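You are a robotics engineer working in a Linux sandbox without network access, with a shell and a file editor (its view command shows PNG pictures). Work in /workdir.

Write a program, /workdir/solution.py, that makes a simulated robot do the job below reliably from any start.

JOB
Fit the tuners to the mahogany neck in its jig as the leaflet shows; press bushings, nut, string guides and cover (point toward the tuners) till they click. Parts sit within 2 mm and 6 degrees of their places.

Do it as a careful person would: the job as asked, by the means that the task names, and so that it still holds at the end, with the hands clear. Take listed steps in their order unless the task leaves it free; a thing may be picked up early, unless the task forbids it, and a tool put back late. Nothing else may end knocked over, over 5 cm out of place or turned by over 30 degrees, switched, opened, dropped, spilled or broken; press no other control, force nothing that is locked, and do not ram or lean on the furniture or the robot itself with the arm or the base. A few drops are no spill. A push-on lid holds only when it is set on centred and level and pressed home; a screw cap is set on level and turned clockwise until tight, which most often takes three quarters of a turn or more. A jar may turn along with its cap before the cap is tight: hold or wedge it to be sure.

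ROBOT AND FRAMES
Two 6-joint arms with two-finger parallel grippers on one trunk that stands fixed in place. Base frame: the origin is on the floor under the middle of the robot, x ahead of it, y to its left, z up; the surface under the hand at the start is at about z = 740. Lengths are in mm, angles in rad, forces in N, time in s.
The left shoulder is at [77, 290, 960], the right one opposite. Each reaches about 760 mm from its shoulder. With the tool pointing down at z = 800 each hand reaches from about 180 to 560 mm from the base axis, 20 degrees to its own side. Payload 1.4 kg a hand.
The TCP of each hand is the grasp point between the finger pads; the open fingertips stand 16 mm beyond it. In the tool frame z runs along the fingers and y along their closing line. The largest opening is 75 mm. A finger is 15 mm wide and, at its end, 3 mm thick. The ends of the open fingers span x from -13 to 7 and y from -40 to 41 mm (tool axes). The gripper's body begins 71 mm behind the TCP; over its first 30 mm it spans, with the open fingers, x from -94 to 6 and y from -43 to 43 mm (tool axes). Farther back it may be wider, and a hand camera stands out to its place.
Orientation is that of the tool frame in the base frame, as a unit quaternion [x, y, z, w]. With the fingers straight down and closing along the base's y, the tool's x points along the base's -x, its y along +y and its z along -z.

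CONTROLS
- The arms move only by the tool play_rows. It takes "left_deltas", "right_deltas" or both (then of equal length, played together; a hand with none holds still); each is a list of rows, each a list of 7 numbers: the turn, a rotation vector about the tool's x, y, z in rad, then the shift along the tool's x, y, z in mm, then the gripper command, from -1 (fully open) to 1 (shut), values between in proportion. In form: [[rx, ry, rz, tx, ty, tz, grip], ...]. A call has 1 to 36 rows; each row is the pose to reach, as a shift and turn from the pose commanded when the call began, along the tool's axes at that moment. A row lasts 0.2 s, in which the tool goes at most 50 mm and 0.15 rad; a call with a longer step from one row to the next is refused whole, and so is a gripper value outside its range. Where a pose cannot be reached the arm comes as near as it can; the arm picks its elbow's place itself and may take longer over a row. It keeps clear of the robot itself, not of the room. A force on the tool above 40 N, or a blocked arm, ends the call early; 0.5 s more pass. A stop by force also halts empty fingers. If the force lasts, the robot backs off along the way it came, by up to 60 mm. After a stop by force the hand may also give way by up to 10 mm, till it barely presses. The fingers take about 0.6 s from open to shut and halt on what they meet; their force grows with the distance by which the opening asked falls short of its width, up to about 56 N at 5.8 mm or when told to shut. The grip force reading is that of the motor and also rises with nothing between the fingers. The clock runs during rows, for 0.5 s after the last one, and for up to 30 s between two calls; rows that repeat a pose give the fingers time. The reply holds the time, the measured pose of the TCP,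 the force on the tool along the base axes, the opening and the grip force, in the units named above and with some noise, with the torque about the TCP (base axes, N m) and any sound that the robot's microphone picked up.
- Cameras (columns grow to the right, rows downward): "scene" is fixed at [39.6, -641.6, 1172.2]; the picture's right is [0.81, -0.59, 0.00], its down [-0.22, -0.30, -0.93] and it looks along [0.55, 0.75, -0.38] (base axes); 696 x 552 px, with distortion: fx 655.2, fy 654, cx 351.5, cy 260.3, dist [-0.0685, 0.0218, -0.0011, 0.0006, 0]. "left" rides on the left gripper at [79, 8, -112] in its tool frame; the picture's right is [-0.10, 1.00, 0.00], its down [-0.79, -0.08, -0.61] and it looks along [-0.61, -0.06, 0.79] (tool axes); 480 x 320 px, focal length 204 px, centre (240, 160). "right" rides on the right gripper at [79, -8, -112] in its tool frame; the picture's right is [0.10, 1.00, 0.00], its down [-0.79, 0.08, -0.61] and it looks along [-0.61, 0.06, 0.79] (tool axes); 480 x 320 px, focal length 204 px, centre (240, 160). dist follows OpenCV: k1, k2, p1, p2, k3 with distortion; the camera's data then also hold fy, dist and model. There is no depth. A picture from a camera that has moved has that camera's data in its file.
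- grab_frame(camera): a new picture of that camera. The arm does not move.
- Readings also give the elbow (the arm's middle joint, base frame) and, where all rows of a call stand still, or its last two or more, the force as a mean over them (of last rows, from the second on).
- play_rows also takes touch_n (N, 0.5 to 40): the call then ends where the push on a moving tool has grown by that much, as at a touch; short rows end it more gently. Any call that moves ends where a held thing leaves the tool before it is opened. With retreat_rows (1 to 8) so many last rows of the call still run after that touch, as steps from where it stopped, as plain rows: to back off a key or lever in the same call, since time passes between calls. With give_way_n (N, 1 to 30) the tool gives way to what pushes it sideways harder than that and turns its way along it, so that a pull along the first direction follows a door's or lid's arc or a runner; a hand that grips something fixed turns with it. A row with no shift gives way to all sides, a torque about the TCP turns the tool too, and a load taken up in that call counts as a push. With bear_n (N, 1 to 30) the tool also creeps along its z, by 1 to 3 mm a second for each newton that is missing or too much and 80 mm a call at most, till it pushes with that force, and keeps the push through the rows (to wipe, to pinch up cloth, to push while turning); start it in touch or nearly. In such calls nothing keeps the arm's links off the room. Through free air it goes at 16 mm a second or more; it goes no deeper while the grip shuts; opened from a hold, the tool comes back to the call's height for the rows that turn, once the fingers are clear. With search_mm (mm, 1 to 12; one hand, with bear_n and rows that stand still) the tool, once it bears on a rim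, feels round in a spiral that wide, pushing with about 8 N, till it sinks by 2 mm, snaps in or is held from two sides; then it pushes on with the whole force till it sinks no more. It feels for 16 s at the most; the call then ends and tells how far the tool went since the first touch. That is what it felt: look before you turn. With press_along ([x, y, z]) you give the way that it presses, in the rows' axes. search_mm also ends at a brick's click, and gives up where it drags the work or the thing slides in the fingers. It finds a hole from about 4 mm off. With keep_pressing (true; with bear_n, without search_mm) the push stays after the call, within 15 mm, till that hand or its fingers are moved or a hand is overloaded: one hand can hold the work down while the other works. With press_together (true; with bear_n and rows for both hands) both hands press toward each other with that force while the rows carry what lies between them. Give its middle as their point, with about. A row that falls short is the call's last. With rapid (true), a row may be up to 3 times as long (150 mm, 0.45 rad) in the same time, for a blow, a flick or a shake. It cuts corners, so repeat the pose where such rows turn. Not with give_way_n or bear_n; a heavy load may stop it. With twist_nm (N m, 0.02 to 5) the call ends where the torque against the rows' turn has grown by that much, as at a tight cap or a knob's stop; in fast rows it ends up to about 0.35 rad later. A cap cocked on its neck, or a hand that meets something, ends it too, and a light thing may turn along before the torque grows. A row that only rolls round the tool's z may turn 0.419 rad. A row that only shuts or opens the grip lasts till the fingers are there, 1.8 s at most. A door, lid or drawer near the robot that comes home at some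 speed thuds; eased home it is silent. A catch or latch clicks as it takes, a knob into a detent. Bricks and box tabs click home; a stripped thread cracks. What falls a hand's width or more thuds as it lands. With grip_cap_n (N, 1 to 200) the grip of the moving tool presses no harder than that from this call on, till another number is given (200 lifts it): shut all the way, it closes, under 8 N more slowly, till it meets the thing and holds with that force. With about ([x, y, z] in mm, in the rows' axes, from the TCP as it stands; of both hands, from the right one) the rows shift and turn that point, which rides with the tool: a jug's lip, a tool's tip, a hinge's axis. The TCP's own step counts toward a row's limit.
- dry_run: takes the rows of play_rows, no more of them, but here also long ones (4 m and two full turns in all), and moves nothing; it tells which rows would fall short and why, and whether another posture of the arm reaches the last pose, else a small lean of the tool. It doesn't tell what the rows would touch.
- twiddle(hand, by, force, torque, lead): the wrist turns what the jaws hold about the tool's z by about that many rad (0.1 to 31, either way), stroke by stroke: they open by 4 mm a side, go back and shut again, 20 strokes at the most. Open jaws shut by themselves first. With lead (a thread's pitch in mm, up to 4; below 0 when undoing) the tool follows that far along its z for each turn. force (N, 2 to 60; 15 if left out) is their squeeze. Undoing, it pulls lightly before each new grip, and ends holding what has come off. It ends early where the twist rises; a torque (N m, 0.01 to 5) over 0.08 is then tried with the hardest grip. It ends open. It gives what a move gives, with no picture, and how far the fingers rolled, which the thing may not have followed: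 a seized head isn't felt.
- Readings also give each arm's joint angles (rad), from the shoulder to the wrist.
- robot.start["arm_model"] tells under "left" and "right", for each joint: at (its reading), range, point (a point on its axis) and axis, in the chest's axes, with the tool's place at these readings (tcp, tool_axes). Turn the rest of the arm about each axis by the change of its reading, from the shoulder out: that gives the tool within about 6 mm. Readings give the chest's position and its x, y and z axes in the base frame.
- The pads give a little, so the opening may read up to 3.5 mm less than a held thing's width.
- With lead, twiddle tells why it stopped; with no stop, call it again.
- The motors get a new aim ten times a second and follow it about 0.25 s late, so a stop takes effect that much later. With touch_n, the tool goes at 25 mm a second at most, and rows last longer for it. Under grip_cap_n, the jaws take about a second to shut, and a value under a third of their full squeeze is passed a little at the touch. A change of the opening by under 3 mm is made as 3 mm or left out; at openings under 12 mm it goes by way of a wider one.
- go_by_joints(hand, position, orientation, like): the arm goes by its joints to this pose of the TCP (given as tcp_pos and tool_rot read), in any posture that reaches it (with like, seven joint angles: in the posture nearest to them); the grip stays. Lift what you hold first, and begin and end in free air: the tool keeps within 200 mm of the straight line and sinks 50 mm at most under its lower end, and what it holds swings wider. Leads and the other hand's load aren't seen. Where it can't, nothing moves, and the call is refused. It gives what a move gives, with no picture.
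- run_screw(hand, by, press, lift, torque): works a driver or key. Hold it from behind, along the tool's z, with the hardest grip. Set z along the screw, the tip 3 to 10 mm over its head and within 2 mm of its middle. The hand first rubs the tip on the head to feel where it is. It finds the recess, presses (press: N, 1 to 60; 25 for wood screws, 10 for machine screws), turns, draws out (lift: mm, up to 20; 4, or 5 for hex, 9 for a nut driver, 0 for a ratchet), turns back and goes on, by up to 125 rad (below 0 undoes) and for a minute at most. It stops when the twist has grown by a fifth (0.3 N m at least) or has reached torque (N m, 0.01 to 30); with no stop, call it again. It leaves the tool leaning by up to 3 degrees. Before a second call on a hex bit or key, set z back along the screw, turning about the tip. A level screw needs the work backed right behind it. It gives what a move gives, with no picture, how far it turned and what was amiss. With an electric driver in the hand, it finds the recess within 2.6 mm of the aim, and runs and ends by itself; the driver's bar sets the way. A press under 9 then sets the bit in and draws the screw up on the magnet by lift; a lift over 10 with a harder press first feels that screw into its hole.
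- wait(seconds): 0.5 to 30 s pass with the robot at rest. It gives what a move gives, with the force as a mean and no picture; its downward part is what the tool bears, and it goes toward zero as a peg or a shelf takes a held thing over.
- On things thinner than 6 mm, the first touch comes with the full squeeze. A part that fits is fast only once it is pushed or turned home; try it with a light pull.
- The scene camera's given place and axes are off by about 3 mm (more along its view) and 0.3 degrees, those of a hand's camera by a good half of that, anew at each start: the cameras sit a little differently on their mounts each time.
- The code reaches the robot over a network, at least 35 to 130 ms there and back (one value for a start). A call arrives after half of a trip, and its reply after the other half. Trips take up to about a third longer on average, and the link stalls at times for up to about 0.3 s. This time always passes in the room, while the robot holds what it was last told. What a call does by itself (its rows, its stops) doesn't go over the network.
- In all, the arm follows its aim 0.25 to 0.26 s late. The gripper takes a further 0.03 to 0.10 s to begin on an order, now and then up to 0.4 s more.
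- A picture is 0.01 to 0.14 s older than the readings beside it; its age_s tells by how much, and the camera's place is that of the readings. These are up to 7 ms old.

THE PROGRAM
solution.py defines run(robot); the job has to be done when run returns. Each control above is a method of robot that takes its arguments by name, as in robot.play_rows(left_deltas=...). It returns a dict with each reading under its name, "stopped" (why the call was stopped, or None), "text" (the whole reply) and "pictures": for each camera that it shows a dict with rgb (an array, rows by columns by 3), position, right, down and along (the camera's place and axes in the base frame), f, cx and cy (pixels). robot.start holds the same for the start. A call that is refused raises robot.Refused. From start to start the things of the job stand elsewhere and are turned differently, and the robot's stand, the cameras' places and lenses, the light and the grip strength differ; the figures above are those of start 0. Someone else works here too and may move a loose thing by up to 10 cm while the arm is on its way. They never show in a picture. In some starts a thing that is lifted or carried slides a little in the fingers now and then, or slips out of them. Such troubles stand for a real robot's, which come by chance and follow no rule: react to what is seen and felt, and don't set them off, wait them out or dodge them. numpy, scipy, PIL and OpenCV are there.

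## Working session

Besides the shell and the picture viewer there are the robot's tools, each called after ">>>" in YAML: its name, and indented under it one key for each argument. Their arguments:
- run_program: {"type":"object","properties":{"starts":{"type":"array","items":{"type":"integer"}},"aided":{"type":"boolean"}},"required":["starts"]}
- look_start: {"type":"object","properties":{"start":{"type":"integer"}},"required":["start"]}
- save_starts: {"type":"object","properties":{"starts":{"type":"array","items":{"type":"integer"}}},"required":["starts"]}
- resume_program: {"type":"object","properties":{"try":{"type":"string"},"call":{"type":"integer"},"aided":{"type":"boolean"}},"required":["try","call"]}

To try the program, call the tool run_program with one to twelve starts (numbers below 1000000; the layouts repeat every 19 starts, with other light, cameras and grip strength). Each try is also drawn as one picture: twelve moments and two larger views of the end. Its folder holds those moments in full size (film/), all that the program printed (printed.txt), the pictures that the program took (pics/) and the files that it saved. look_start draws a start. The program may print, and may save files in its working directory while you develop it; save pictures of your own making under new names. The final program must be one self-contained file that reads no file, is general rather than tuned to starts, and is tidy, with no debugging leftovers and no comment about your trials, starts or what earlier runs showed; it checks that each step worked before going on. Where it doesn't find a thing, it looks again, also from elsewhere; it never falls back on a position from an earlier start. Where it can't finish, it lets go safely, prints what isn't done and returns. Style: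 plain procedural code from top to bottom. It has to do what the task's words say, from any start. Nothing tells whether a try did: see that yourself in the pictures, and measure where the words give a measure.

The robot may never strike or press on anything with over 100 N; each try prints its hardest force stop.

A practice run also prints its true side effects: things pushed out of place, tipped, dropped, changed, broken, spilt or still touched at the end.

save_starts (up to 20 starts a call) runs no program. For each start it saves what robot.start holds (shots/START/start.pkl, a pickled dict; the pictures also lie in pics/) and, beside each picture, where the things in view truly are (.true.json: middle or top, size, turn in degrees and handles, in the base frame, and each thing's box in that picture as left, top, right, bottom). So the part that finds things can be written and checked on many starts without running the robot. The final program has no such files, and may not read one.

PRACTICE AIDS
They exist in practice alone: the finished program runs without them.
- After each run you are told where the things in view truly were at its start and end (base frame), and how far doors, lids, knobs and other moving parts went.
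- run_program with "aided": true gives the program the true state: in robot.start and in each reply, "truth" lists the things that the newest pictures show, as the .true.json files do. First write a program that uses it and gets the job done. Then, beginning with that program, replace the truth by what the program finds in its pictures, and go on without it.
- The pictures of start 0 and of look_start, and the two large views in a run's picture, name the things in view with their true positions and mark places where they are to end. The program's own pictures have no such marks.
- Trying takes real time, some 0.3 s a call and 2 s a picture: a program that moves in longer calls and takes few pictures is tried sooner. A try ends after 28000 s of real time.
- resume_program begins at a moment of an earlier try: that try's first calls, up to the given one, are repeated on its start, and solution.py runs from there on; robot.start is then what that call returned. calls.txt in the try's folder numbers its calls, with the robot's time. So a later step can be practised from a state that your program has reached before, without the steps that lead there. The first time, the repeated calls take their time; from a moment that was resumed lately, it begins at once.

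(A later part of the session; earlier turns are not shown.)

```bash
cd /workdir; cat src/d_parts.py
```

```text
# ---------------------------------------------------------------- the parts' shapes

IVORY, BRASS, DARK, STEEL, MIRROR = range(5)
PEGS = [(0, y, 3.0, 753.0) for y in np.linspace(-238, 4, 6)] + [(0, y, 4.5, 756.0) for y in (56, 104)]


def sphere_directions(count):
    height = 1 - (2 * np.arange(count) + 1) / count
    angle = np.arange(count) * np.pi * (3 - 5**0.5)
    return np.c_[np.sqrt(1 - height**2) * np.cos(angle), np.sqrt(1 - height**2) * np.sin(angle), height]


SIGHTS = sphere_directions(300)


def solid(material, outline, levels, frame=np.eye(4)):
    """A convex solid: the outline, scaled and raised as each (scale, height) of the levels says."""
    rings = np.array([apply(frame, np.c_[np.array(outline) * scale, np.full(len(outline), height)]) for scale, height in levels])
    following = np.roll(rings, -1, 1)
    faces = list(np.stack([rings[:-1], following[:-1], following[1:], rings[1:]], 2).reshape(-1, 4, 3))
    faces += [rings[0, ::-1], rings[-1]]
    normals = np.array([unit(np.cross(face, np.roll(face, -1, 0)).sum(0)) for face in faces])
    offsets = np.array([face[0] @ normal for face, normal in zip(faces, normals)])
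    return Record(material=material, faces=faces, normals=normals, offsets=offsets, corners=rings.reshape(-1, 3))


def turned_solid(material, levels, frame=np.eye(4)):
    return solid(material, circle(0, 0, 0.987, 0, 16)[:, :2], levels, frame)


def rounded(wide, long, radius):
    angles = np.repeat(np.arange(4), 3) * 90 * DEG + np.tile([0, 45, 90], 4) * DEG
    signs = np.repeat([[1, 1], [-1, 1], [-1, -1], [1, -1]], 3, 0)
    return signs * [wide - radius, long - radius] + radius * np.c_[np.cos(angles), np.sin(angles)]


def block(material, x, y, wide, long, bottom, top):
    return solid(material, np.array(rectangle(x, y, wide, long, 0))[:, :2], [(1, bottom), (1, top)])


def hidden(solids, points, sights):
    """For each line of sight and each point, whether one of the solids is in the way."""
    result = np.zeros((len(sights), len(points)), bool)
    for body in solids:
        slope = (sights @ body.normals.T + 1e-7).astype(np.float32)[:, None]
        crossing = (body.offsets - 0.03 - points @ body.normals.T).astype(np.float32) / slope
        result |= np.where(slope < 0, crossing, 0).max(-1) < np.where(slope > 0, crossing, np.inf).min(-1)
    return result


def shape(solids, centre, spacing, **facts):
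    """Samples of a part's surface and edges, and the directions from which each can be seen."""
    skin, edges = [], []
    for body in solids:
        triangles = np.array([(face[0], face[k], face[k + 1], normal) for face, normal in zip(body.faces, body.normals)
                              for k in range(1, len(face) - 1)])
        first, second = triangles[:, 1] - triangles[:, 0], triangles[:, 2] - triangles[:, 0]
        areas = np.cumsum(length(np.cross(first, second)) / 2)
        count = np.arange(int(areas[-1] / spacing**2) + 1) + 0.5
        which = np.searchsorted(areas, count * areas[-1] / len(count))
        shares = np.outer(count, [0.7549, 0.5698]) % 1
        shares = np.where(shares.sum(1, keepdims=True) > 1, 1 - shares, shares)
        points = triangles[which, 0] + shares[:, :1] * first[which] + shares[:, 1:] * second[which]
        skin.append(np.c_[points, triangles[which, 3], np.full(len(count), body.material)])
        sides = {}
        for face, normal in zip(body.faces, body.normals):
            for start, end in zip(face, np.roll(face, -1, 0)):
                sides.setdefault(tuple(sorted((tuple(start), tuple(end)))), []).append(normal)
        for (start, end), normals in sides.items():
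            step = np.subtract(end, start)
            count = max(round(length(step) / (1.5 * spacing)), 1)
            if length(step) > 0.3:
                edges += [np.r_[start + step * (k + 0.5) / count, unit(step), normals[0], normals[1], length(step) / count]
                          for k in range(count)]
    skin, edges = np.vstack(skin), np.array(edges)
    skin_seen = ~hidden(solids, skin[:, :3] + 0.05 * skin[:, 3:6], SIGHTS)
    edge_seen = ~hidden(solids, edges[:, :3] + 0.05 * (edges[:, 6:9] + edges[:, 9:12]), SIGHTS)
    outer, outer_edges = skin_seen.any(0), edge_seen.any(0)
    corners = np.vstack([body.corners for body in solids])
    hull = np.vstack([corners[np.unique((corners @ SIGHTS.T).argmax(0))], skin[outer, :3][::outer.sum() // 70 + 1]])
    return Record(solids=solids, centre=np.array(centre, float), patch=spacing**2, skin=skin[outer], edges=edges[outer_edges],
                  skin_seen=skin_seen[:, outer], edge_seen=edge_seen[:, outer_edges], hull=hull,
                  radius=length(corners - centre).max(), **facts)


def with_up(up):
    """The shortest turn that makes this direction of a part point up."""
    axis = np.cross(unit(up), Z)
    return turn((unit(axis) if length(axis) > 1e-6 else X) * np.arccos(np.clip(unit(up)[2], -1, 1)))


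def attitudes(resting, leaning, yaws):
    """Orientations in which a part may lie, and for each whether it would rest so on level ground."""
    ups = np.array([with_up(np.array(up, float)) for up in [*resting, *leaning]])
    spins = turn(np.outer(np.radians(yaws), Z))
    return Record(rotations=(spins[None] @ ups[:, None]).reshape(-1, 3, 3), resting=unit(np.array(resting, float)),
                  level=np.repeat(np.arange(len(ups)) < len(resting), len(spins)))


def tipped(degrees, toward=(0,)):
    return [(np.sin(a) * np.cos(b), np.sin(a) * np.sin(b), np.cos(a)) for a in np.radians(degrees) for b in np.radians(toward)]


def tuner_shape(offset):
    """Origin under the post, x toward the button, whose shaft lies this far to the side."""
    shaft = pose(turn(Y * np.pi / 2), (0, offset, 5.4))
    solids = [solid(STEEL, rounded(9.8, 11.8, 3.5), [(1, 0), (1, 10.1)]), turned_solid(STEEL, [(4.1, 10.1), (4.1, 13.4)]),
              turned_solid(STEEL, [(2.9, 13.4), (2.9, 36.4)]), turned_solid(STEEL, [(1.55, 9.8), (1.55, 26.5)], shaft),
              solid(IVORY, rounded(6.95, 8.95, 4.6), [(1, 3.7), (1, 7.3)], pose(position=(33.25, offset, 0)))]
    side = np.sign(offset)
    leaning = tipped((18, 36), range(0, 360, 45)) + tipped((56, 80, 105), range(0, 360, 60))
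    return shape(solids, (33.5, offset, 5), 2.0, weight=(2, 0, 8), spins=1, colour=IVORY, scatter=5,
                 attitudes=attitudes([Z, X, side * Y], leaning, range(0, 360, 8)))


def part_shapes():
    bushing = [turned_solid(BRASS, [(4.55, 0), (4.55, 5.9)]), turned_solid(BRASS, [(7.04, 5.9), (7.04, 7.8), (6.5, 9)]),
               turned_solid(DARK, [(3.1, -0.08), (3.1, 9.08)])]
    guide = [turned_solid(STEEL, [(1.3, 0), (1.85, 0.8), (1.85, 6.4)]), turned_solid(STEEL, [(3.5, 6.4), (3.5, 12.5)]),
             turned_solid(STEEL, [(5.65, 12.5), (5.65, 15.8)])]
    nut = [block(IVORY, 0, 0, 21.5, 2.45, 0, 9.6)]
    cover = [block(DARK, 0, 0, 3.7, 10.65, 0, 6.1),
             solid(IVORY, [(0, -21.1), (7.1, -13.9), (10.6, 15), (-10.6, 15), (-7.1, -13.9)], [(1, 6.1), (1, 8.95)])]
    return {
        "far tuner": tuner_shape(-6.0), "near tuner": tuner_shape(6.0),
        "bushing": shape(bushing, (0, 0, 6), 1.2, weight=(0, 0, 6), spins=0, colour=BRASS, scatter=4, attitudes=attitudes(
            tipped((0, 63, 180)), tipped((15, 30, 45, 80, 95, 115, 135, 158)), range(0, 360, 15))),
        "guide": shape(guide, (0, 0, 10), 1.1, weight=(0, 0, 11.5), spins=0, colour=STEEL, scatter=6, attitudes=attitudes(
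            tipped((73, 180)), tipped((0, 20, 40, 57, 90, 108, 128, 155)), range(0, 360, 12))),
        "nut": shape(nut, (0, 0, 5), 1.8, weight=(0, 0, 5), spins=2, colour=IVORY, scatter=10, attitudes=attitudes(
            [Y, Z], [(x, *np.array(up)[[0, 2]]) for x in (-0.25, 0, 0.25) for up in tipped(range(-60, 91, 30))], range(0, 180, 5))),
        "cover": shape(cover, (0, 0, 7.5), 1.7, weight=(0, 0, 6), spins=1, colour=IVORY, scatter=6, attitudes=attitudes(
            [Z, -Z], tipped((14, 28), range(0, 360, 45)) + tipped((42, 60), range(0, 360, 45)), range(0, 360, 10))),
    }


# ---------------------------------------------------------------- finding parts in pictures

MAP_CORNER, MAP_SIZE = np.array([-330, -450]), (660, 1130)
# Tones of the surfaces behind the parts, and how far they vary.
BACKDROP = {"mat": (0, 0, 0, 0.035, 0.035, 0.14), "wood": (0.53, -0.08, -0.2, 0.05, 0.06, 0.16),
            "jig": (0.43, -0.18, 0.45, 0.04, 0.07, 0.16), "nest": (-0.2, 0.62, -0.1, 0.1, 0.1, 0.2),
            "mahogany": (0.7, -0.06, -0.2, 0.08, 0.07, 0.2), "dim": (0.55, -0.15, -0.7, 0.16, 0.2, 0.4),
            "any": (0.3, 0, 0, 2, 2, 2)}


def ground_blocks():
    """What parts may rest on, as (outline of the top, backdrop of top and sides), from low to high."""
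    blocks = [(np.array(rectangle(x, 0, 1000, 2000, TABLE)), TABLE, "any", "any") for x in (TABLE_FRONT - 998, 1215)]
    for name, top, side in (("strip", "wood", "dim"), ("board", "wood", "dim"), ("jig", "jig", "dim"),
                            ("nest", "nest", "nest"), ("cork", "dim", "dim")):
        body, *slab = SLABS[name]
        frame = S.body[body]
        blocks.append((apply(frame, np.array(rectangle(*slab))), 754 if slab[-1] > 754 else TABLE, top, side))
        if name == "strip":
            blocks += [(apply(frame, circle(*peg, 8)), 749, "jig", "dim") for peg in PEGS]
    head = [(k * x, y, HEAD_TOP) for k in (1, -1) for x, y in HEAD_SIDE] + [(k * 22, NUT_EDGE, HEAD_TOP) for k in (1, -1)]
    shank = [(k * neck_half_width(y), y, FINGERBOARD_TOP) for k in (1, -1) for y in (NUT_EDGE, NECK_END)]
    if S.cradle is not None:
        blocks.append((apply(S.cradle, np.array(rectangle(0, 235, 34, 312, 0))), TABLE, "any", "any"))
    if S.neck_known:
        neck = S.body["neck"]
        blocks += [(apply(neck, np.array(head)), neck[2, 3], "mahogany", "any"), (apply(neck, np.array(shank)), neck[2, 3], "any", "any")]
    return blocks


def fill(image, pixels, value):
    hull = cv2.convexHull(np.round(np.clip(pixels, -9e3, 9e3) * 16).astype(np.int32))
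    cv2.fillConvexPoly(image, hull, value, shift=4)


def map_ground():
    S.ground = np.full(MAP_SIZE, TABLE, np.float32)
    for outline, _, _, _ in ground_blocks():
        fill(S.ground, (outline[:, :2] - MAP_CORNER)[:, ::-1], float(outline[:, 2].mean()))
    S.footing = cv2.erode(S.ground, np.ones((3, 3)))


def ground_at(points, ground=None):
    cells = np.clip((points[..., :2] - MAP_CORNER + 0.5).astype(int), 0, np.subtract(MAP_SIZE, 1))
    return (S.ground if ground is None else ground)[cells[..., 0], cells[..., 1]]


def silhouette(camera, points):
    """Pixels of a convex set of points, cut off where it passes behind the camera."""
    depth = project(camera, points)[1] - 15
    front, back = np.nonzero((depth[:, None] > 0) & (depth[None] <= 0))
    cuts = points[front] + (points[back] - points[front]) * (depth[front] / (depth[front] - depth[back]))[:, None]
    return project(camera, np.vstack([points[depth > 0], cuts]))[0]


def evidence(view):
    """For each material, a map of how well each pixel speaks for it rather than for the bare bench."""
    if getattr(view, "maps", None) is not None:
        return view.maps
    labels = np.zeros(PICTURE, np.uint8)
    for outline, foot, top, side in ground_blocks():
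        for points, name in ((np.vstack([outline, outline * [1, 1, 0] + foot * Z]), side), (outline, top)):
            pixels = silhouette(view.camera, points)
            if len(pixels):
                fill(labels, pixels, list(BACKDROP).index(name))
    table = np.array(list(BACKDROP.values()), np.float32)[labels]
    mean = cv2.GaussianBlur(table[..., :3], (0, 0), 1.1)
    variance = cv2.GaussianBlur(table[..., :3] ** 2 + table[..., 3:] ** 2, (0, 0), 1.1) - mean**2
    tone, rgb = cv2.GaussianBlur(view.tone, (0, 0), 0.6), cv2.GaussianBlur(view.rgb, (0, 0), 0.6)
    grain = (2.2 / (rgb[..., [0, 2, 1]] + 2)) ** 2
    away = tone - mean
    away[..., 2] = np.where(away[..., 2] < 0, away[..., 2] / 4, away[..., 2])
    strange = np.clip((np.sqrt(np.sum(away**2 / (variance + grain), -1)) - 1.8) / 1.8, 0, 1)
    red, blue, light = np.moveaxis(tone, -1, 0)

    def within(value, low, high, margin):
        return np.clip(np.minimum(value - low, high - value) / margin + 1, 0, 1)

    glare = within(rgb[..., 1], 238, 999, 20)
    ivory = within(red, 0.24, 0.35, 0.08) * within(blue, -0.06, 0.13, 0.07) * (0.6 + 0.4 * within(light, 0.2, 9, 0.5))
    brass = within(blue, -9, -0.3, 0.17) * within(red, 0.1, 0.8, 0.2)
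    steel = within(red, 0.17, 0.33, 0.1) * within(blue, 0.11, 0.3, 0.1)
    ivory, brass, steel = np.maximum(ivory, glare * (blue > -0.05)), np.maximum(brass, glare * 0.8), np.maximum(steel, glare * (blue > 0.05))
    dark = within(light, -9, -0.9, 0.6)
    view.maps = np.array([strange * (1.7 * ivory + 0.3) - 1, strange * (1.7 * brass + 0.3) - 1, 1.2 * dark - 0.4,
                          strange * (0.8 * steel + 0.8) - 0.6, strange * (0.6 - 0.4 * ivory * (light > 0.2)) - 0.12], np.float32)
    view.maps[:, (labels == list(BACKDROP).index("any")) | (view.mask > 0)] = 0
    view.slopes = np.dstack([cv2.Sobel(np.sqrt(view.rgb + 2), cv2.CV_32F, *order, scale=1 / 8) for order in ((1, 0), (0, 1))])
    return view.maps


def choose(weights, count):
    """For each row, so many columns drawn evenly by weight, and the weight that each then stands for."""
    total = weights.sum(1) + 1e-9
    running = np.cumsum(weights, 1) / total[:, None] + np.arange(len(weights))[:, None]
    wanted = (np.arange(count) + 0.5) / count + np.arange(len(weights))[:, None]
    index = np.searchsorted(running.ravel(), wanted) - weights.shape[1] * np.arange(len(weights))[:, None]
    return np.clip(index, 0, weights.shape[1] - 1), total / count


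def sights_of(model, frames, view):
    """The direction to the camera in each part frame, and the nearest tabulated direction."""
    sight = unit(apply(inverse(frames), view.camera[None, :3, 3])[:, 0] - model.weight)
    return sight, (sight @ SIGHTS.T).argmax(1)


def visible_skin(model, frames, view, count):
    """Points spread evenly over what shows of the part, their materials, and the area of each."""
    sight, nearest = sights_of(model, frames, view)
    facing = sight @ model.skin[:, 3:6].T
    index, area = choose(np.maximum(facing, 0) * model.skin_seen[nearest] * model.patch, count)
    skin = model.skin[index]
    mirrored = 2 * np.take_along_axis(facing, index, 1)[..., None] * skin[..., 3:6] - sight[:, None]
    low = (skin[..., 6] == STEEL) & (np.sum(mirrored * frames[:, None, 2, :3], -1) < 0.05)
    return apply(frames, skin[..., :3]), np.where(low, MIRROR, skin[..., 6]).astype(int), area


def visible_edges(model, frames, view, count):
    """Points spread along the part's outline and creases, their directions, and the length of each."""
    sight, nearest = sights_of(model, frames, view)
    edges = model.edges
    first, second = sight @ edges[:, 6:9].T > 0, sight @ edges[:, 9:12].T > 0
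    crease = np.sum(edges[:, 6:9] * edges[:, 9:12], 1) < 0.5
    shown = ((first != second) + 0.5 * (first & second & crease)) * model.edge_seen[nearest]
    index, step = choose(shown * edges[:, 12] * np.sqrt(np.maximum(1 - (sight @ edges[:, 3:6].T) ** 2, 0)), count)
    return apply(frames, edges[index, :3]), edges[index, 3:6] @ np.swapaxes(frames[:, :3, :3], 1, 2), step


def resting_lift(model, frames):
    """How far each pose has to be raised to just touch the ground."""
    points = apply(frames, model.hull)
    return (ground_at(points, S.footing) - points[..., 2]).max(-1)


def resolution(view, point):
    return FOCAL / max(project(view.camera, point)[1], 1)


def in_sight(view, point, margin=0.0):
    pixel, depth = project(view.camera, np.asarray(point, float))
    border = 3 + margin * FOCAL / max(depth, 1)
    return (depth > 30 and np.all(pixel > border) and np.all(pixel < np.array(PICTURE[::-1]) - border)
            and not view.mask[int(pixel[1]), int(pixel[0])])


def rough_poses(model, views, spot, count):
    """The poses near a spot that best fit the colours in the views, trying all attitudes."""
    rotations, level = model.attitudes.rotations, model.attitudes.level
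    near = ground_at(spot + np.vstack([circle(0, 0, share * (model.radius + 4), 0, 24) for share in (0.3, 0.6, 1)]))
    if np.ptp(near) < 1:
        keep = level | (np.arange(len(level)) % 3 == 0)
        rotations, level = rotations[keep], level[keep]
    steps = np.linspace(-model.scatter, model.scatter, 7)
    shifts = np.array([(x, y, 0) for x in steps for y in steps if np.hypot(x, y) < 1.1 * model.scatter])
    frames = pose(rotations, spot - rotations @ model.centre)
    hull = apply(frames, model.hull).astype(np.float32)
    lifts = np.stack([(ground_at(hull + shift, S.footing) - hull[..., 2]).max(1) for shift in shifts.astype(np.float32)], 1)
    middle = np.median(lifts, 1, keepdims=True)
    frames, score = shifted(frames, middle * Z), 0
    for view in views:
        points, material, area = visible_skin(model, frames, view, 48)
        centres = spot + shifts + lifts[..., None] * Z
        moves = project(view.camera, centres)[0] - project(view.camera, spot + middle[..., None] * Z)[0]
        pixels = project(view.camera, points)[0][:, None].astype(np.float32) + moves[:, :, None].astype(np.float32)
        pixels[..., 1] = np.clip(pixels[..., 1], 0, PICTURE[0] - 1) + (PICTURE[0] * material[:, None]).astype(np.float32)
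        maps = evidence(view).reshape(-1, PICTURE[1])
        score = score + sample(maps, pixels).sum(-1) * area[:, None] * min(resolution(view, spot), 1.5)
    best = score.argmax(1)
    rows = np.arange(len(best))
    frames, score = shifted(frames, shifts[best] + (lifts[rows, best][:, None] - middle) * Z), score[rows, best]
    chosen = []
    marks = apply(frames, model.hull[::len(model.hull) // 8]) if model.spins else apply(frames, np.outer([0, 12], Z))
    for wanted, quota in ((level, count // 2), (~level, count)):
        left = np.where(wanted, score, -np.inf)
        while len(chosen) < quota and left.max() > -np.inf:
            chosen.append(left.argmax())
            left[length(marks - marks[chosen[-1]]).max(1) < 0.2 * model.radius + 1] = -np.inf
    return frames[chosen], level[chosen]


def edge_errors(model, frames, view, reach, count=72):
    """Matches the part's edges in a view; gives their points, gains, errors in pixels and merits."""
    points, tangents, step = visible_edges(model, frames, view, count)
    pixels, normals, gain, _ = edge_geometry(view.camera, points, tangents)
    steps = np.arange(-np.ceil(reach) - 1, np.ceil(reach) + 1.1, 1.0 if reach > 2.5 else 0.5)
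    slopes = np.dstack([sample(view.slopes[..., k:k + 3].copy(), pixels[:, :, None] + normals[:, :, None] * steps[:, None]).reshape(-1, len(steps), 3)
                        for k in (0, 3)]).reshape(-1, len(steps), 2, 3)
    flat = normals.reshape(-1, 1, 2, 1).astype(np.float32)
    across = length(slopes[:, :, 0] * flat[:, :, 0] + slopes[:, :, 1] * flat[:, :, 1])
    clarity = across**2 / (np.sum(slopes**2, (2, 3)) + 0.02)
    merit = clarity**2 * across / (across + 0.5) * np.exp(-0.5 * (steps / reach) ** 2) * (abs(steps) <= reach)
    error, merit = best_peaks(across, merit, steps)
    free = sample(view.mask, pixels, cv2.INTER_NEAREST) == 0
    return points, gain, error.reshape(free.shape), merit.reshape(free.shape) * free, step[:, None] * free


def refine(model, views, frames, prior, rests=True, reaches=(3.0, 2.2, 1.5, 1.0, 0.8)):
    """Pulls the poses onto the edges in the views; the prior is each pose's information matrix."""
    total = np.zeros((len(frames), 6))
    for reach in reaches:
        hub = apply(frames, np.array([model.weight], float))
        slopes, errors, weights, scales = [], [], [], []
        for view in views:
            evidence(view)
            size = resolution(view, hub[0, 0])
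            points, gain, error, merit, step = edge_errors(model, frames, view, max(reach * size, 1.5))
            slopes.append(np.concatenate([np.cross(points - hub, gain), gain], -1))
            errors.append(error)
            weights.append(merit * step * size / 3)
            scales.append(np.full(error.shape, max(reach * size / 3, 0.45)))
        slopes, errors, weights, scales = (np.concatenate(each, 1) for each in (slopes, errors, weights, scales))
        fixed, pull = prior + np.diag([20, 20, 20, 0.1, 0.1, 0.1]), -np.einsum("hij,hj->hi", np.broadcast_to(prior, (len(frames), 6, 6)), total)
        fixed = np.broadcast_to(fixed, (len(frames), 6, 6)).copy()
        if rests:
            fixed[:, 5, 5] += np.where(prior[..., 0, 0] > 1e3, 30, 1)
            pull[:, 5] += np.where(prior[..., 0, 0] > 1e3, 30, 1) * np.clip(resting_lift(model, frames), -2, 2)
        move = np.zeros((len(frames), 6))
        for _ in range(3):
            weight = weights / (scales**2 + (errors - np.einsum("hni,hi->hn", slopes, move)) ** 2)
            weighted = np.swapaxes(slopes * weight[..., None], 1, 2)
            move = np.linalg.solve(fixed + weighted @ slopes, pull[..., None] + weighted @ errors[..., None])[..., 0]
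        total += move
        spin = turn(move[:, :3])
        frames = pose(spin @ frames[:, :3, :3], np.einsum("hij,hj->hi", spin, frames[:, :3, 3] - hub[:, 0]) + hub[:, 0] + move[:, 3:])
    return frames


def appraise(model, views, frames):
    """For each pose: the evidence for it, and the shares of its colours and of its edges that fit."""
    colour = area_seen = edges = length_seen = 1e-6
    for view in views:
        maps, size = evidence(view), resolution(view, frames[0, :3, 3])
        points, material, area = visible_skin(model, frames, view, 240)
        pixels = project(view.camera, points)[0]
        area = area * min(size, 1.5)
        area_seen = area_seen + area * np.sum((sample(view.mask, pixels, cv2.INTER_NEAREST) == 0) * np.where(material == MIRROR, 0.3, 1), 1)
        pixels[..., 1] = np.clip(pixels[..., 1], 0, PICTURE[0] - 1) + PICTURE[0] * material
        colour = colour + area * sample(maps.reshape(-1, PICTURE[1]), pixels).sum(1)
        _, _, error, merit, step = edge_errors(model, frames, view, 1.5, 120)
        step = step * min(size, 1.5)
        edges = edges + np.sum(merit * np.exp(-(error / (0.5 + 0.25 * size)) ** 2) * step, 1)
        length_seen = length_seen + step.sum(1)
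    return colour + 4 * (edges - 0.15 * length_seen), colour / area_seen, edges / length_seen


def views_on(views, spot, count=3):
    """The few views that show a spot best."""
    showing = [view for view in views if in_sight(view, spot, 6)]
    return sorted(showing, key=lambda view: length(view.camera[:3, 3] - spot) + 60 * (not in_sight(view, spot, 25)))[:count]


def identify(kinds, views, spot):
    """The part of one of these kinds that best explains what the views show at a spot."""
    best = None
    for kind in kinds:
        model = S.shapes[kind]
        frames, level = rough_poses(model, views, spot, 16)
        prior = np.where(level[:, None, None], np.diag([3e4, 3e4, 0, 0, 0, 0]), np.diag([8.0, 8, 0, 0, 0, 0]))
        frames = refine(model, views, frames, prior)
        score, colour, edges = appraise(model, views, frames)
        uneven = np.ptp(ground_at(apply(frames, model.hull * 1.2 - 0.2 * np.array(model.weight))), axis=1) > 1
        score -= abs(score) * (np.where(level, 0, np.where(uneven, 0.03, 0.12)) + 0.05 * np.maximum(abs(resting_lift(model, frames)) - 1, 0))
        k = score.argmax()
        if best is None or score[k] > best.score:
            best = Record(kind=kind, frame=frames[k], level=level[k], score=score[k], colour=colour[k], edges=edges[k], fitted=False)
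    return best


def spots_of(views, material, size, least, area):
    """Places on the bench where a material shows in the views, the clearest first."""
    grid = np.stack(np.meshgrid(np.arange(*area[0], 1.5), np.arange(*area[1], 1.5), indexing="ij"), -1)
    points = np.dstack([grid, ground_at(grid, S.footing) + 6])
    total, weights = 0, 0.02
    for view in views:
        pixels, depth = project(view.camera, points)
        weight = (depth > 30) * (sample(view.mask, pixels, cv2.INTER_NEAREST) == 0) * (200 / length(points - view.camera[:3, 3])) ** 5
        total, weights = total + weight * np.maximum(sample(evidence(view)[material], pixels), 0), weights + weight
    smooth = cv2.GaussianBlur(total / weights, (0, 0), size / 1.5)
    peaks = (smooth >= cv2.dilate(smooth, np.ones((9, 9)))) & (smooth > least)
    return points[peaks][np.argsort(-smooth[peaks])]


def middle_of(part):
    return apply(part.frame, np.array([S.shapes[part.kind].weight], float))[0]


def distance_to(part, point):
    model = S.shapes[part.kind]
    return length((apply(part.frame, model.skin[:, :3]) - point)[:, :2]).min()


def find_parts(views, area, kinds=None, known=()):
    """All parts that the views show within an area, ((least x, greatest x), (least y, greatest y))."""
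    found = []
    for material, size, least in ((IVORY, 5, 0.18), (BRASS, 3.5, 0.2), (STEEL, 3, 0.13)):
        wanted = [kind for kind, model in S.shapes.items() if model.colour == material and (kinds is None or kind in kinds)]
        for spot in spots_of(views, material, size, least, area) if wanted else []:
            showing = views_on(views, spot)
            if not showing or any(distance_to(part, spot) < 3 for part in [*found, *known]):
                continue
            part = identify(wanted, showing, spot)
            if abs(resting_lift(S.shapes[part.kind], part.frame)) < 4 and part.colour > 0.15 and part.edges > 0.12 and part.colour + 3 * part.edges > 0.95:
                found.append(part)
    kept = []
    for part in sorted(found, key=lambda part: -part.score):
        if all(distance_to(better, middle_of(part)) > 2.5 for better in [*kept, *known]):
            kept.append(part)
    return kept
```

```bash
cd /workdir; cat src/e_motion.py src/f_survey.py
```

```text
# ---------------------------------------------------------------- moving the arms

CLEAR_HEIGHT = 850.0
STIFFNESS = np.array([80, 80, 80, 10, 10, 10]) * 1e3  # of the joints, in N mm a rad
PARKED = {"left": pose(pointing_down(0.6), (250, 500, 930)), "right": pose(pointing_down(-0.6), (250, -520, 930))}


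def other(hand):
    return HANDS[hand == "left"]


def reach_cost(hand, tools):
    """How awkward these tool poses are for the arm; infinite where it can't take them."""
    angles = joint_angles(hand, shifted(tools, S.origin))
    offsets = S.state[ARM_STATE[hand]][:6]
    room = np.minimum(angles - offsets - LOWER, UPPER - angles + offsets).min(-1)
    cost = 5 * np.maximum(1.55 - angles[..., 2], 0) ** 2 + 12 * np.maximum(0.3 - room, 0) ** 2
    return np.where((room > 0.06) & (angles[..., 2] > 0.62), cost, np.inf)


def with_lag(hand, reading, angles, lag):
    """The command that lies ahead of a reading by these joint angles, and by those that bear the load."""
    axes, points, frame = joint_axes(hand, angles)
    strain = np.cross(axes, reading[:3, 3] - points)[:, 2] * S.arm[hand].load / STIFFNESS
    return joint_axes(hand, angles + lag + strain)[2] @ inverse(frame) @ reading


def rows_for(hand, start, commands):
    steps = inverse(start) @ np.array(commands)
    turns = turn_of(steps)
    for before, vector in zip(turns, turns[1:]):
        if length(vector - before) > np.pi:
            vector -= 2 * np.pi * unit(vector)
    return np.c_[turns, steps[:, :3, 3], np.full(len(steps), S.arm[hand].grip)].tolist()


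def play(hand, rows, **options):
    reply = S.robot.play_rows(**{hand + "_deltas": rows}, **options)
    take_readings(reply)
    return reply


def friction_band(angles):
    """How far each joint trails its command while it turns; the shoulder's friction grows with its load."""
    spread = UPPER_ARM * np.sin(angles[1]) + FOREARM * np.sin(angles[1] + angles[2] - ELBOW_BEND)
    return np.array([0.004, 0.004 + 2.4e-5 * spread, 0.007, 0.006, 0.006, 0.006])


def follow(hand, readings, **options):
    """Leads the arm through these readings, allowing for the friction in its joints.

    arm.lag tells where each joint's command stands in the band within which the joint sticks.
    """
    arm = S.arm[hand]
    path = joint_angles(hand, np.array([arm.reading, *readings]))
    path = np.where(np.isnan(path), arm.angles, path)
    lag, commands = arm.lag, []
    for reading, before, angles in zip(readings, path, path[1:]):
        pull = np.clip(abs(angles - before) / 0.001 - 0.3, 0, 1)
        lag = lag + pull * (np.sign(angles - before) * friction_band(angles) - lag)
        commands.append(with_lag(hand, reading, angles, lag))
    reply = play(hand, rows_for(hand, with_lag(hand, arm.reading, path[0], arm.lag), commands), **options)
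    arm.lag = lag
    return reply


def jacobian(hand, point):
    """The twist about a point of the tool that each joint makes."""
    arm = S.arm[hand]
    axes, points, _ = joint_axes(hand, arm.angles)
    lever = (arm.reading @ np.r_[point, 1])[:3] - points
    return np.c_[axes, np.cross(axes, lever)].T


def nudge(hand, tool, point=12 * Z, stiffness=70.0, pace=3.0, **options):
    """A small move that brings a point of the tool to its place, at the cost of a slight turn.

    Turning a joint backward is unsure, so joints that would have to are left out where others can do the job.
    """
    arm, now = S.arm[hand], tool_pose(hand)
    miss = twist_between(now @ pose(position=point), tool @ pose(position=point))
    weights = np.r_[np.broadcast_to(stiffness, 3), 1, 1, 1]
    slopes, band = jacobian(hand, point) * weights[:, None], friction_band(arm.angles)
    best = (np.inf, None)
    for used in np.ndindex((2,) * 6):
        active = slopes * used
        step = np.linalg.solve(active.T @ active + 400 * np.eye(6), active.T @ (weights * miss))
        doubt = (0.14 * abs(np.sign(step) * band - arm.lag) + 0.0003) * used
        cost = np.sum((weights * miss - active @ step) ** 2) + np.sum((slopes * doubt) ** 2) + 400 * step @ step
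        best = min(best, (cost, step), key=lambda option: option[0])
    step, start, angles = best[1], arm.reading, arm.angles
    edge = np.where(step != 0, np.sign(step) * band, arm.lag)
    lag = arm.lag + 0.8 * (edge - arm.lag)
    count = int(length(miss[3:]) / pace) + 1
    commands = [with_lag(hand, start, angles, lag + step * (k + 1) / count) for k in range(count)]
    reply = play(hand, rows_for(hand, with_lag(hand, start, angles, arm.lag), commands), **options)
    moved = arm.angles - angles
    note("nudge", ask=(step * 1e3).round(1).tolist(), cmd=((lag + step - arm.lag) * 1e3).round(1).tolist(), got=(moved * 1e3).round().astype(int).tolist())
    kept = np.clip(lag + step - moved, -band, band)
    arm.lag = np.where((moved * step > 0) & (abs(moved) > 0.0015), edge, kept)
    return reply


def press(hand, point, forces):
    """Pushes straight down through a point of the tool, harder each time, until something clicks.

    Each joint is wound up by just the torque that it has to bear, so that the soft wrist doesn't fold.
    """
    arm = S.arm[hand]
    start, angles, strain = arm.reading, arm.angles, -jacobian(hand, point)[5] / STIFFNESS
    command, clicked = with_lag(hand, start, angles, arm.lag), False
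    for force in forces:
        target = with_lag(hand, start, angles, arm.lag + force * strain)
        reply = play(hand, rows_for(hand, command, straight(command, target, 6) + [target] * 2))
        command, clicked = target, "click" in reply["text"]
        note("press", force=force, read=arm.force, moved=twist_between(start @ pose(position=point), arm.reading @ pose(position=point)))
        if clicked or reply["stopped"]:
            break
    deepest = tool_pose(hand)
    if not reply["stopped"]:
        play(hand, rows_for(hand, command, straight(command, arm.reading, 10)))
    arm.lag = np.zeros(6)
    return clicked, deepest


def bear(hand, load):
    """Winds the joints up to carry this weight."""
    arm = S.arm[hand]
    before = with_lag(hand, arm.reading, arm.angles, arm.lag)
    arm.load = load
    play(hand, rows_for(hand, before, straight(before, with_lag(hand, arm.reading, arm.angles, arm.lag), 3)))


def straight(start, end, pace):
    twist = twist_between(start, end)
    count = int(max(length(twist[3:]) / pace, length(twist[:3]) / min(0.1, pace / 100))) + 1
    return [twisted(start, twist * k / count) for k in range(1, count + 1)]


def glide(hand, tool, pace=20.0, **options):
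    """Moves the tool straight to a pose, at so many mm a row."""
    readings = straight(S.arm[hand].reading, reading_for(hand, tool), pace)
    for first in range(0, len(readings), 36):
        reply = follow(hand, readings[first:first + 36], **options)
        if reply["stopped"]:
            break
    return reply


def miss_of(hand, tool, point=12 * Z):
    """How far a point of the tool is from where it would be in this pose."""
    return (tool @ np.r_[point, 1] - tool_pose(hand) @ np.r_[point, 1])[:3]


def settle(hand, tool, across=0.8, along=1.0, tries=3, point=12 * Z, **options):
    """Nudges the tool until its point is so near its place, sideways and in height."""
    for _ in range(tries):
        miss = miss_of(hand, tool, point)
        if length(miss[:2]) < across and abs(miss[2]) < along:
            return True
        stopped = nudge(hand, tool, point, **options)["stopped"]
        note("settle", miss=miss_of(hand, tool, point), across=across, q3=S.arm[hand].angles[2])
        if stopped:
            break
    miss = miss_of(hand, tool, point)
    return length(miss[:2]) < across and abs(miss[2]) < along


def rise(hand, height=CLEAR_HEIGHT):
    """Lifts the tool, drawing it toward the shoulder where the arm is too short."""
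    tool = tool_pose(hand)
    if tool[2, 3] < height - 8:
        glide(hand, above(hand, tool, height))


def above(hand, tool, height):
    """The nearest pose at this height over a tool pose that the arm can take."""
    inward = unit((np.array([60, 300 * SIDE[hand], 0]) - S.origin - tool[:3, 3]) * [1, 1, 0])
    lifted = shifted(tool, Z * max(height - tool[2, 3], 0))
    options = np.array([twisted(lifted, np.r_[np.cross(Z, inward) * lean, inward * back])
                        for back in (0, 10, 25, 50) for lean in (0, 0.1, 0.2, 0.35)])
    return options[np.argmin(np.minimum(reach_cost(hand, options), 50) + 0.3 * np.arange(len(options)))]


def sweep(hand, tool, pace=30.0):
    """Swings the arm through free air by its joints, never lower than on a straight line."""
    arm, goal = S.arm[hand], reading_for(hand, tool)
    start, end = arm.angles, joint_angles(hand, goal)
    if np.isnan(end).any():
        raise Setback(f"a place is out of the {hand} arm's reach")
    shares = np.linspace(0, 1, 41)
    path = np.array([joint_axes(hand, start + share * (end - start))[2] for share in shares])
    misfit = twist_between(path[0], arm.reading), twist_between(path[-1], goal)
    path = np.array([twisted(step, (1 - share) * misfit[0] + share * misfit[1]) for step, share in zip(path, shares)])
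    path[:, 2, 3] = np.maximum(path[:, 2, 3], np.linspace(path[0, 2, 3], path[-1, 2, 3], 41))
    effort = np.maximum(length(np.diff(path[:, :3, 3], axis=0)) / pace, length(turn_of(inverse(path[:-1]) @ path[1:])) / (pace / 260))
    effort = np.r_[0, np.cumsum(effort + 1e-9)]
    count = int(effort[-1]) + 1
    places = np.interp(np.arange(1, count + 1) * effort[-1] / count, effort, np.arange(41))
    readings = [twisted(path[k], (place - k) * twist_between(path[k], path[k + 1]))
                for place, k in zip(places, np.minimum(places.astype(int), 39))]
    for first in range(0, count, 24):
        if follow(hand, readings[first:first + 24])["stopped"]:
            raise Setback(f"the {hand} arm was stopped on its way")


def park(hand):
    if length(S.arm[hand].reading[:3, 3] - PARKED[hand][:3, 3]) > 60 and not S.arm[hand].held:
        rise(hand)
        sweep(hand, shifted(PARKED[hand], -S.origin))


def travel(hand, tool, height=CLEAR_HEIGHT, pace=30.0):
    """Takes the tool up, across and down to a pose, with the other arm out of the way."""
    park(other(hand))
    S.active = hand
    rise(hand, height)
    sweep(hand, above(hand, tool, height), pace)
    for _ in range(2):
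        if length(miss_of(hand, tool)) > 5 and glide(hand, tool, pace * 2 / 3)["stopped"]:
            raise Setback(f"the {hand} hand was stopped")
    if length(miss_of(hand, tool)) > 10:
        raise Setback(f"the {hand} hand didn't get to its place")


def can_reach(hand, tools):
    """Asks the robot whether the arm gets through these poses without meeting the robot's body."""
    arm, readings = S.arm[hand], [reading_for(hand, tool) for tool in tools]
    end = joint_angles(hand, readings[0])
    if np.isnan(end).any():
        return False
    way = np.array([joint_axes(hand, angles)[2] for angles in np.linspace(arm.angles, end, 6)[1:-1]])
    way[:, 2, 3] = np.maximum(way[:, 2, 3], np.linspace(arm.reading[2, 3], readings[0][2, 3], 6)[1:-1])
    reply = S.robot.dry_run(**{hand + "_deltas": rows_for(hand, arm.reading, [*way, *readings])})
    return "fall short" not in reply["text"]


def set_fingers(hand, width, **options):
    """Opens or shuts the fingers to a width; 0 shuts them with force."""
    S.arm[hand].grip = float(np.clip(1 - width / 37.5, -1, 1))
    return play(hand, [[0, 0, 0, 0, 0, 0, S.arm[hand].grip]] * 2, **options)


def viewpoint(hand, target, distance, yaw=None, steepness=18 * DEG):
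    """A tool pose from which the camera sees the target from this far, well ahead of the fingers."""
    outward = target + S.origin - [60, 300 * SIDE[hand], 0]
    wanted = np.arctan2(outward[1], outward[0]) if yaw is None else yaw
    options, costs = [], []
    for swing in np.arange(-90, 91, 15) * DEG:
        for pitch in np.arange(-20, 41, 10) * DEG:
            rotation = pointing_down(wanted + swing, pitch)
            sight = rotation @ [-np.sin(steepness), 0, np.cos(steepness)]
            options.append(pose(rotation, target - distance * sight - rotation @ S.arm[hand].mount[:3, 3]))
            costs.append(abs(swing) + 2 * abs(pitch))
    options = np.array(options)
    options[:, 2, 3] = np.maximum(options[:, 2, 3], 825)
    nearness = np.maximum(170 - (options @ S.arm[hand].mount)[:, 0, 3] - S.origin[0], 0) / 20
    costs = costs + reach_cost(hand, options) + nearness
    return options[np.argmin(costs)], np.min(costs)


# ---------------------------------------------------------------- getting to know the bench

def view_of(hand, target, distance, **options):
    tool, cost = viewpoint(hand, np.array(target, float), distance, **options)
    if np.isinf(cost):
        raise Setback(f"the {hand} camera can't get there")
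    travel(hand, tool)
    return look(hand)


def nest_sides_found(view):
    """How many of the nest's sides lie in the picture just where they should."""
    marks = outline_marks("jig", "nest", rectangle(*SLABS["nest"][1:]), 4)
    error, found = match_marks(view, view.camera, marks[:, :3], marks[:, 3:6], marks, np.full(len(marks), 3.0))
    return sum(np.mean((found & (abs(error) < 1))[marks[:, 3:6] @ way > 0.9]) > 0.35 for way in (X, Y, -X, -Y))


def find_nest(hand, first):
    """Looks for the nest, centres the camera on it and ties the arm to the bench."""
    for guess in ((0, 0), (0, 0), (-100, -100), (-100, 100), (100, 100), (100, -100)):
        target = np.r_[guess, 762.0]
        for _ in range(4):
            travel(hand, viewpoint(hand, target, 290, steepness=15 * DEG)[0])
            view = snap(hand)
            middle = nest_in(view)
            if middle is None or length(middle[:2] - target[:2]) < 35:
                break
            target[:2] = middle[:2]
        if middle is None:
            continue
        if first:
            S.origin = S.origin + middle
            view.camera = shifted(view.camera, -middle)
        saved = S.state.copy(), S.spread.copy(), dict(S.body)
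        if nest_sides_found(anchor(view)) == 4:
            return view
        S.state, S.spread, S.body = saved
    raise Setback("the nest wasn't found")


def measure_fingers(hand):
    """Sees the fingers against the bench at three openings."""
    shots = []
    for width in (75, 45, 20):
        set_fingers(hand, width)
        shots.append((snap(hand), S.arm[hand].width))
    fit_fingers(hand, shots)


SURVEY = {"right": [(0, -110), (-130, -150), (-130, -270), (0, -260), (130, -270), (130, -140), (120, 20), (-130, -30)],
          "left": [(130, 130), (130, 300), (110, 460), (0, 480), (-130, 450), (-130, 330), (-130, 210), (-130, 90)]}
BENCH_AREAS = (((TABLE_FRONT, 80), (-90, 540)), ((TABLE_FRONT, 210), (-350, -90)))


def find_neck(views):
    """Finds the neck on its cradle by its post holes and fret markers."""
    dots = [(0, y, FINGERBOARD_TOP) for y in (187.5, 245.3, 297, 343, 452.5, 481.3, 506.5)]
    points, signs = np.array([(x, y, HEAD_TOP) for x, y in POSTS] + dots), np.r_[[-1] * 6, [1] * 7]
    guesses = np.array([(x, y, yaw) for x in range(90, 180, 2) for y in range(-50, 40, 2) for yaw in np.arange(-5, 5.1, 0.5) * DEG])
    frames = pose(turn(np.outer(guesses[:, 2], Z)), np.c_[guesses[:, :2], np.full(len(guesses), 764)])
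    places, score = apply(frames, points).astype(np.float32), 0
    for view in views:
        light = view.tone[..., 2]
        blobs = (cv2.GaussianBlur(light, (0, 0), 1.5) - cv2.GaussianBlur(light, (0, 0), 5)) * (view.mask == 0)
        pixels, depth = project(view.camera, places)
        score = score + np.sum(sample(blobs, pixels) * signs * (depth > 20), 1)
    S.cradle, S.neck_known = frames[score.argmax()], True
    expect_body("neck", S.cradle, [0.002, 0.005, 0.01, 1.5, 1.5, 1.0])
    S.marks = np.vstack([bench_marks(), neck_marks()])


def survey():
    """Ties both arms to the bench, and finds the neck and the loose parts."""
    S.shapes, S.parts, S.cradle, S.neck_known = part_shapes(), [], None, False
    S.grips, S.missed_at, S.searches, views = part_grips(), None, 0, []
    expect_bench()
    for hand in ("right", "left"):
        views.append(find_nest(hand, hand == "right"))
        measure_fingers(hand)
        views += [view_of(hand, (x, y, 750), 210) for x, y in SURVEY[hand]]
    views = [view for view in views if view.matches > 40]
    find_neck(views)
    map_ground()
    for area in BENCH_AREAS:
        S.parts += find_parts(views, area, known=S.parts)
    return views


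def overview(targets, distance):
    """Pictures of these places on the bench, each by the hand that gets there most easily."""
    costs = [{hand: viewpoint(hand, np.r_[target, 750.0], distance)[1] + 0.004 * length(target + S.origin[:2] - [200, 300 * SIDE[hand]])
              for hand in HANDS} for target in targets]
    views = []
    for hand in sorted(HANDS, key=lambda each: each != S.active):
        for target, cost in zip(targets, costs):
            tool = viewpoint(hand, np.r_[target, 750.0], distance)[0]
            if hand == min(cost, key=cost.get) and cost[hand] < np.inf and can_reach(hand, [tool]):
                travel(hand, tool)
                views.append(look(hand))
    return views


def recount(views, area):
    """Strikes off the loose parts that have left an area, and adds those that are new in it."""
    map_ground()
    for part in [part for part in S.parts if not part.fitted]:
        showing = views_on(views, middle_of(part))
        if showing and all(low < at < high for at, (low, high) in zip(middle_of(part), area)):
            seen = refit(part.kind, showing, part.frame, np.eye(3), [0.01, 0.01, 0.02, 1, 1, 0.1])
            if seen.colour < 0.1:
                S.parts.remove(part)
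    found = find_parts(views, area, known=S.parts)
    S.parts += found
    note("recount", views=views, found=found)


def take_stock(kind):
    """Looks round the place where a part went missing, and all over if none of this kind is at hand."""
    if S.missed_at is not None:
        x, y = np.clip(S.missed_at[:2], [-90, -280], [110, 480])
        S.missed_at = None
        corners = [(x + i * 55, y + j * 55) for i, j in ((-1, -1), (1, -1), (1, 1), (-1, 1))]
        recount(overview(np.array(corners), 210), ((max(x - 140, TABLE_FRONT), min(x + 140, 215)), (max(y - 140, -400), min(y + 140, 620))))
    if kind in S.shapes and not any(part.kind == kind and not part.fitted for part in S.parts):
        S.searches += 1
        targets = np.array(SURVEY["right"] + SURVEY["left"] + [(0, 0), (0, 160), (0, 320)]) + 45 * np.sin(S.searches * np.array([2.1, 1.3]))
        recount(overview(targets, 190), ((TABLE_FRONT, 215), (-400, 620)))
```

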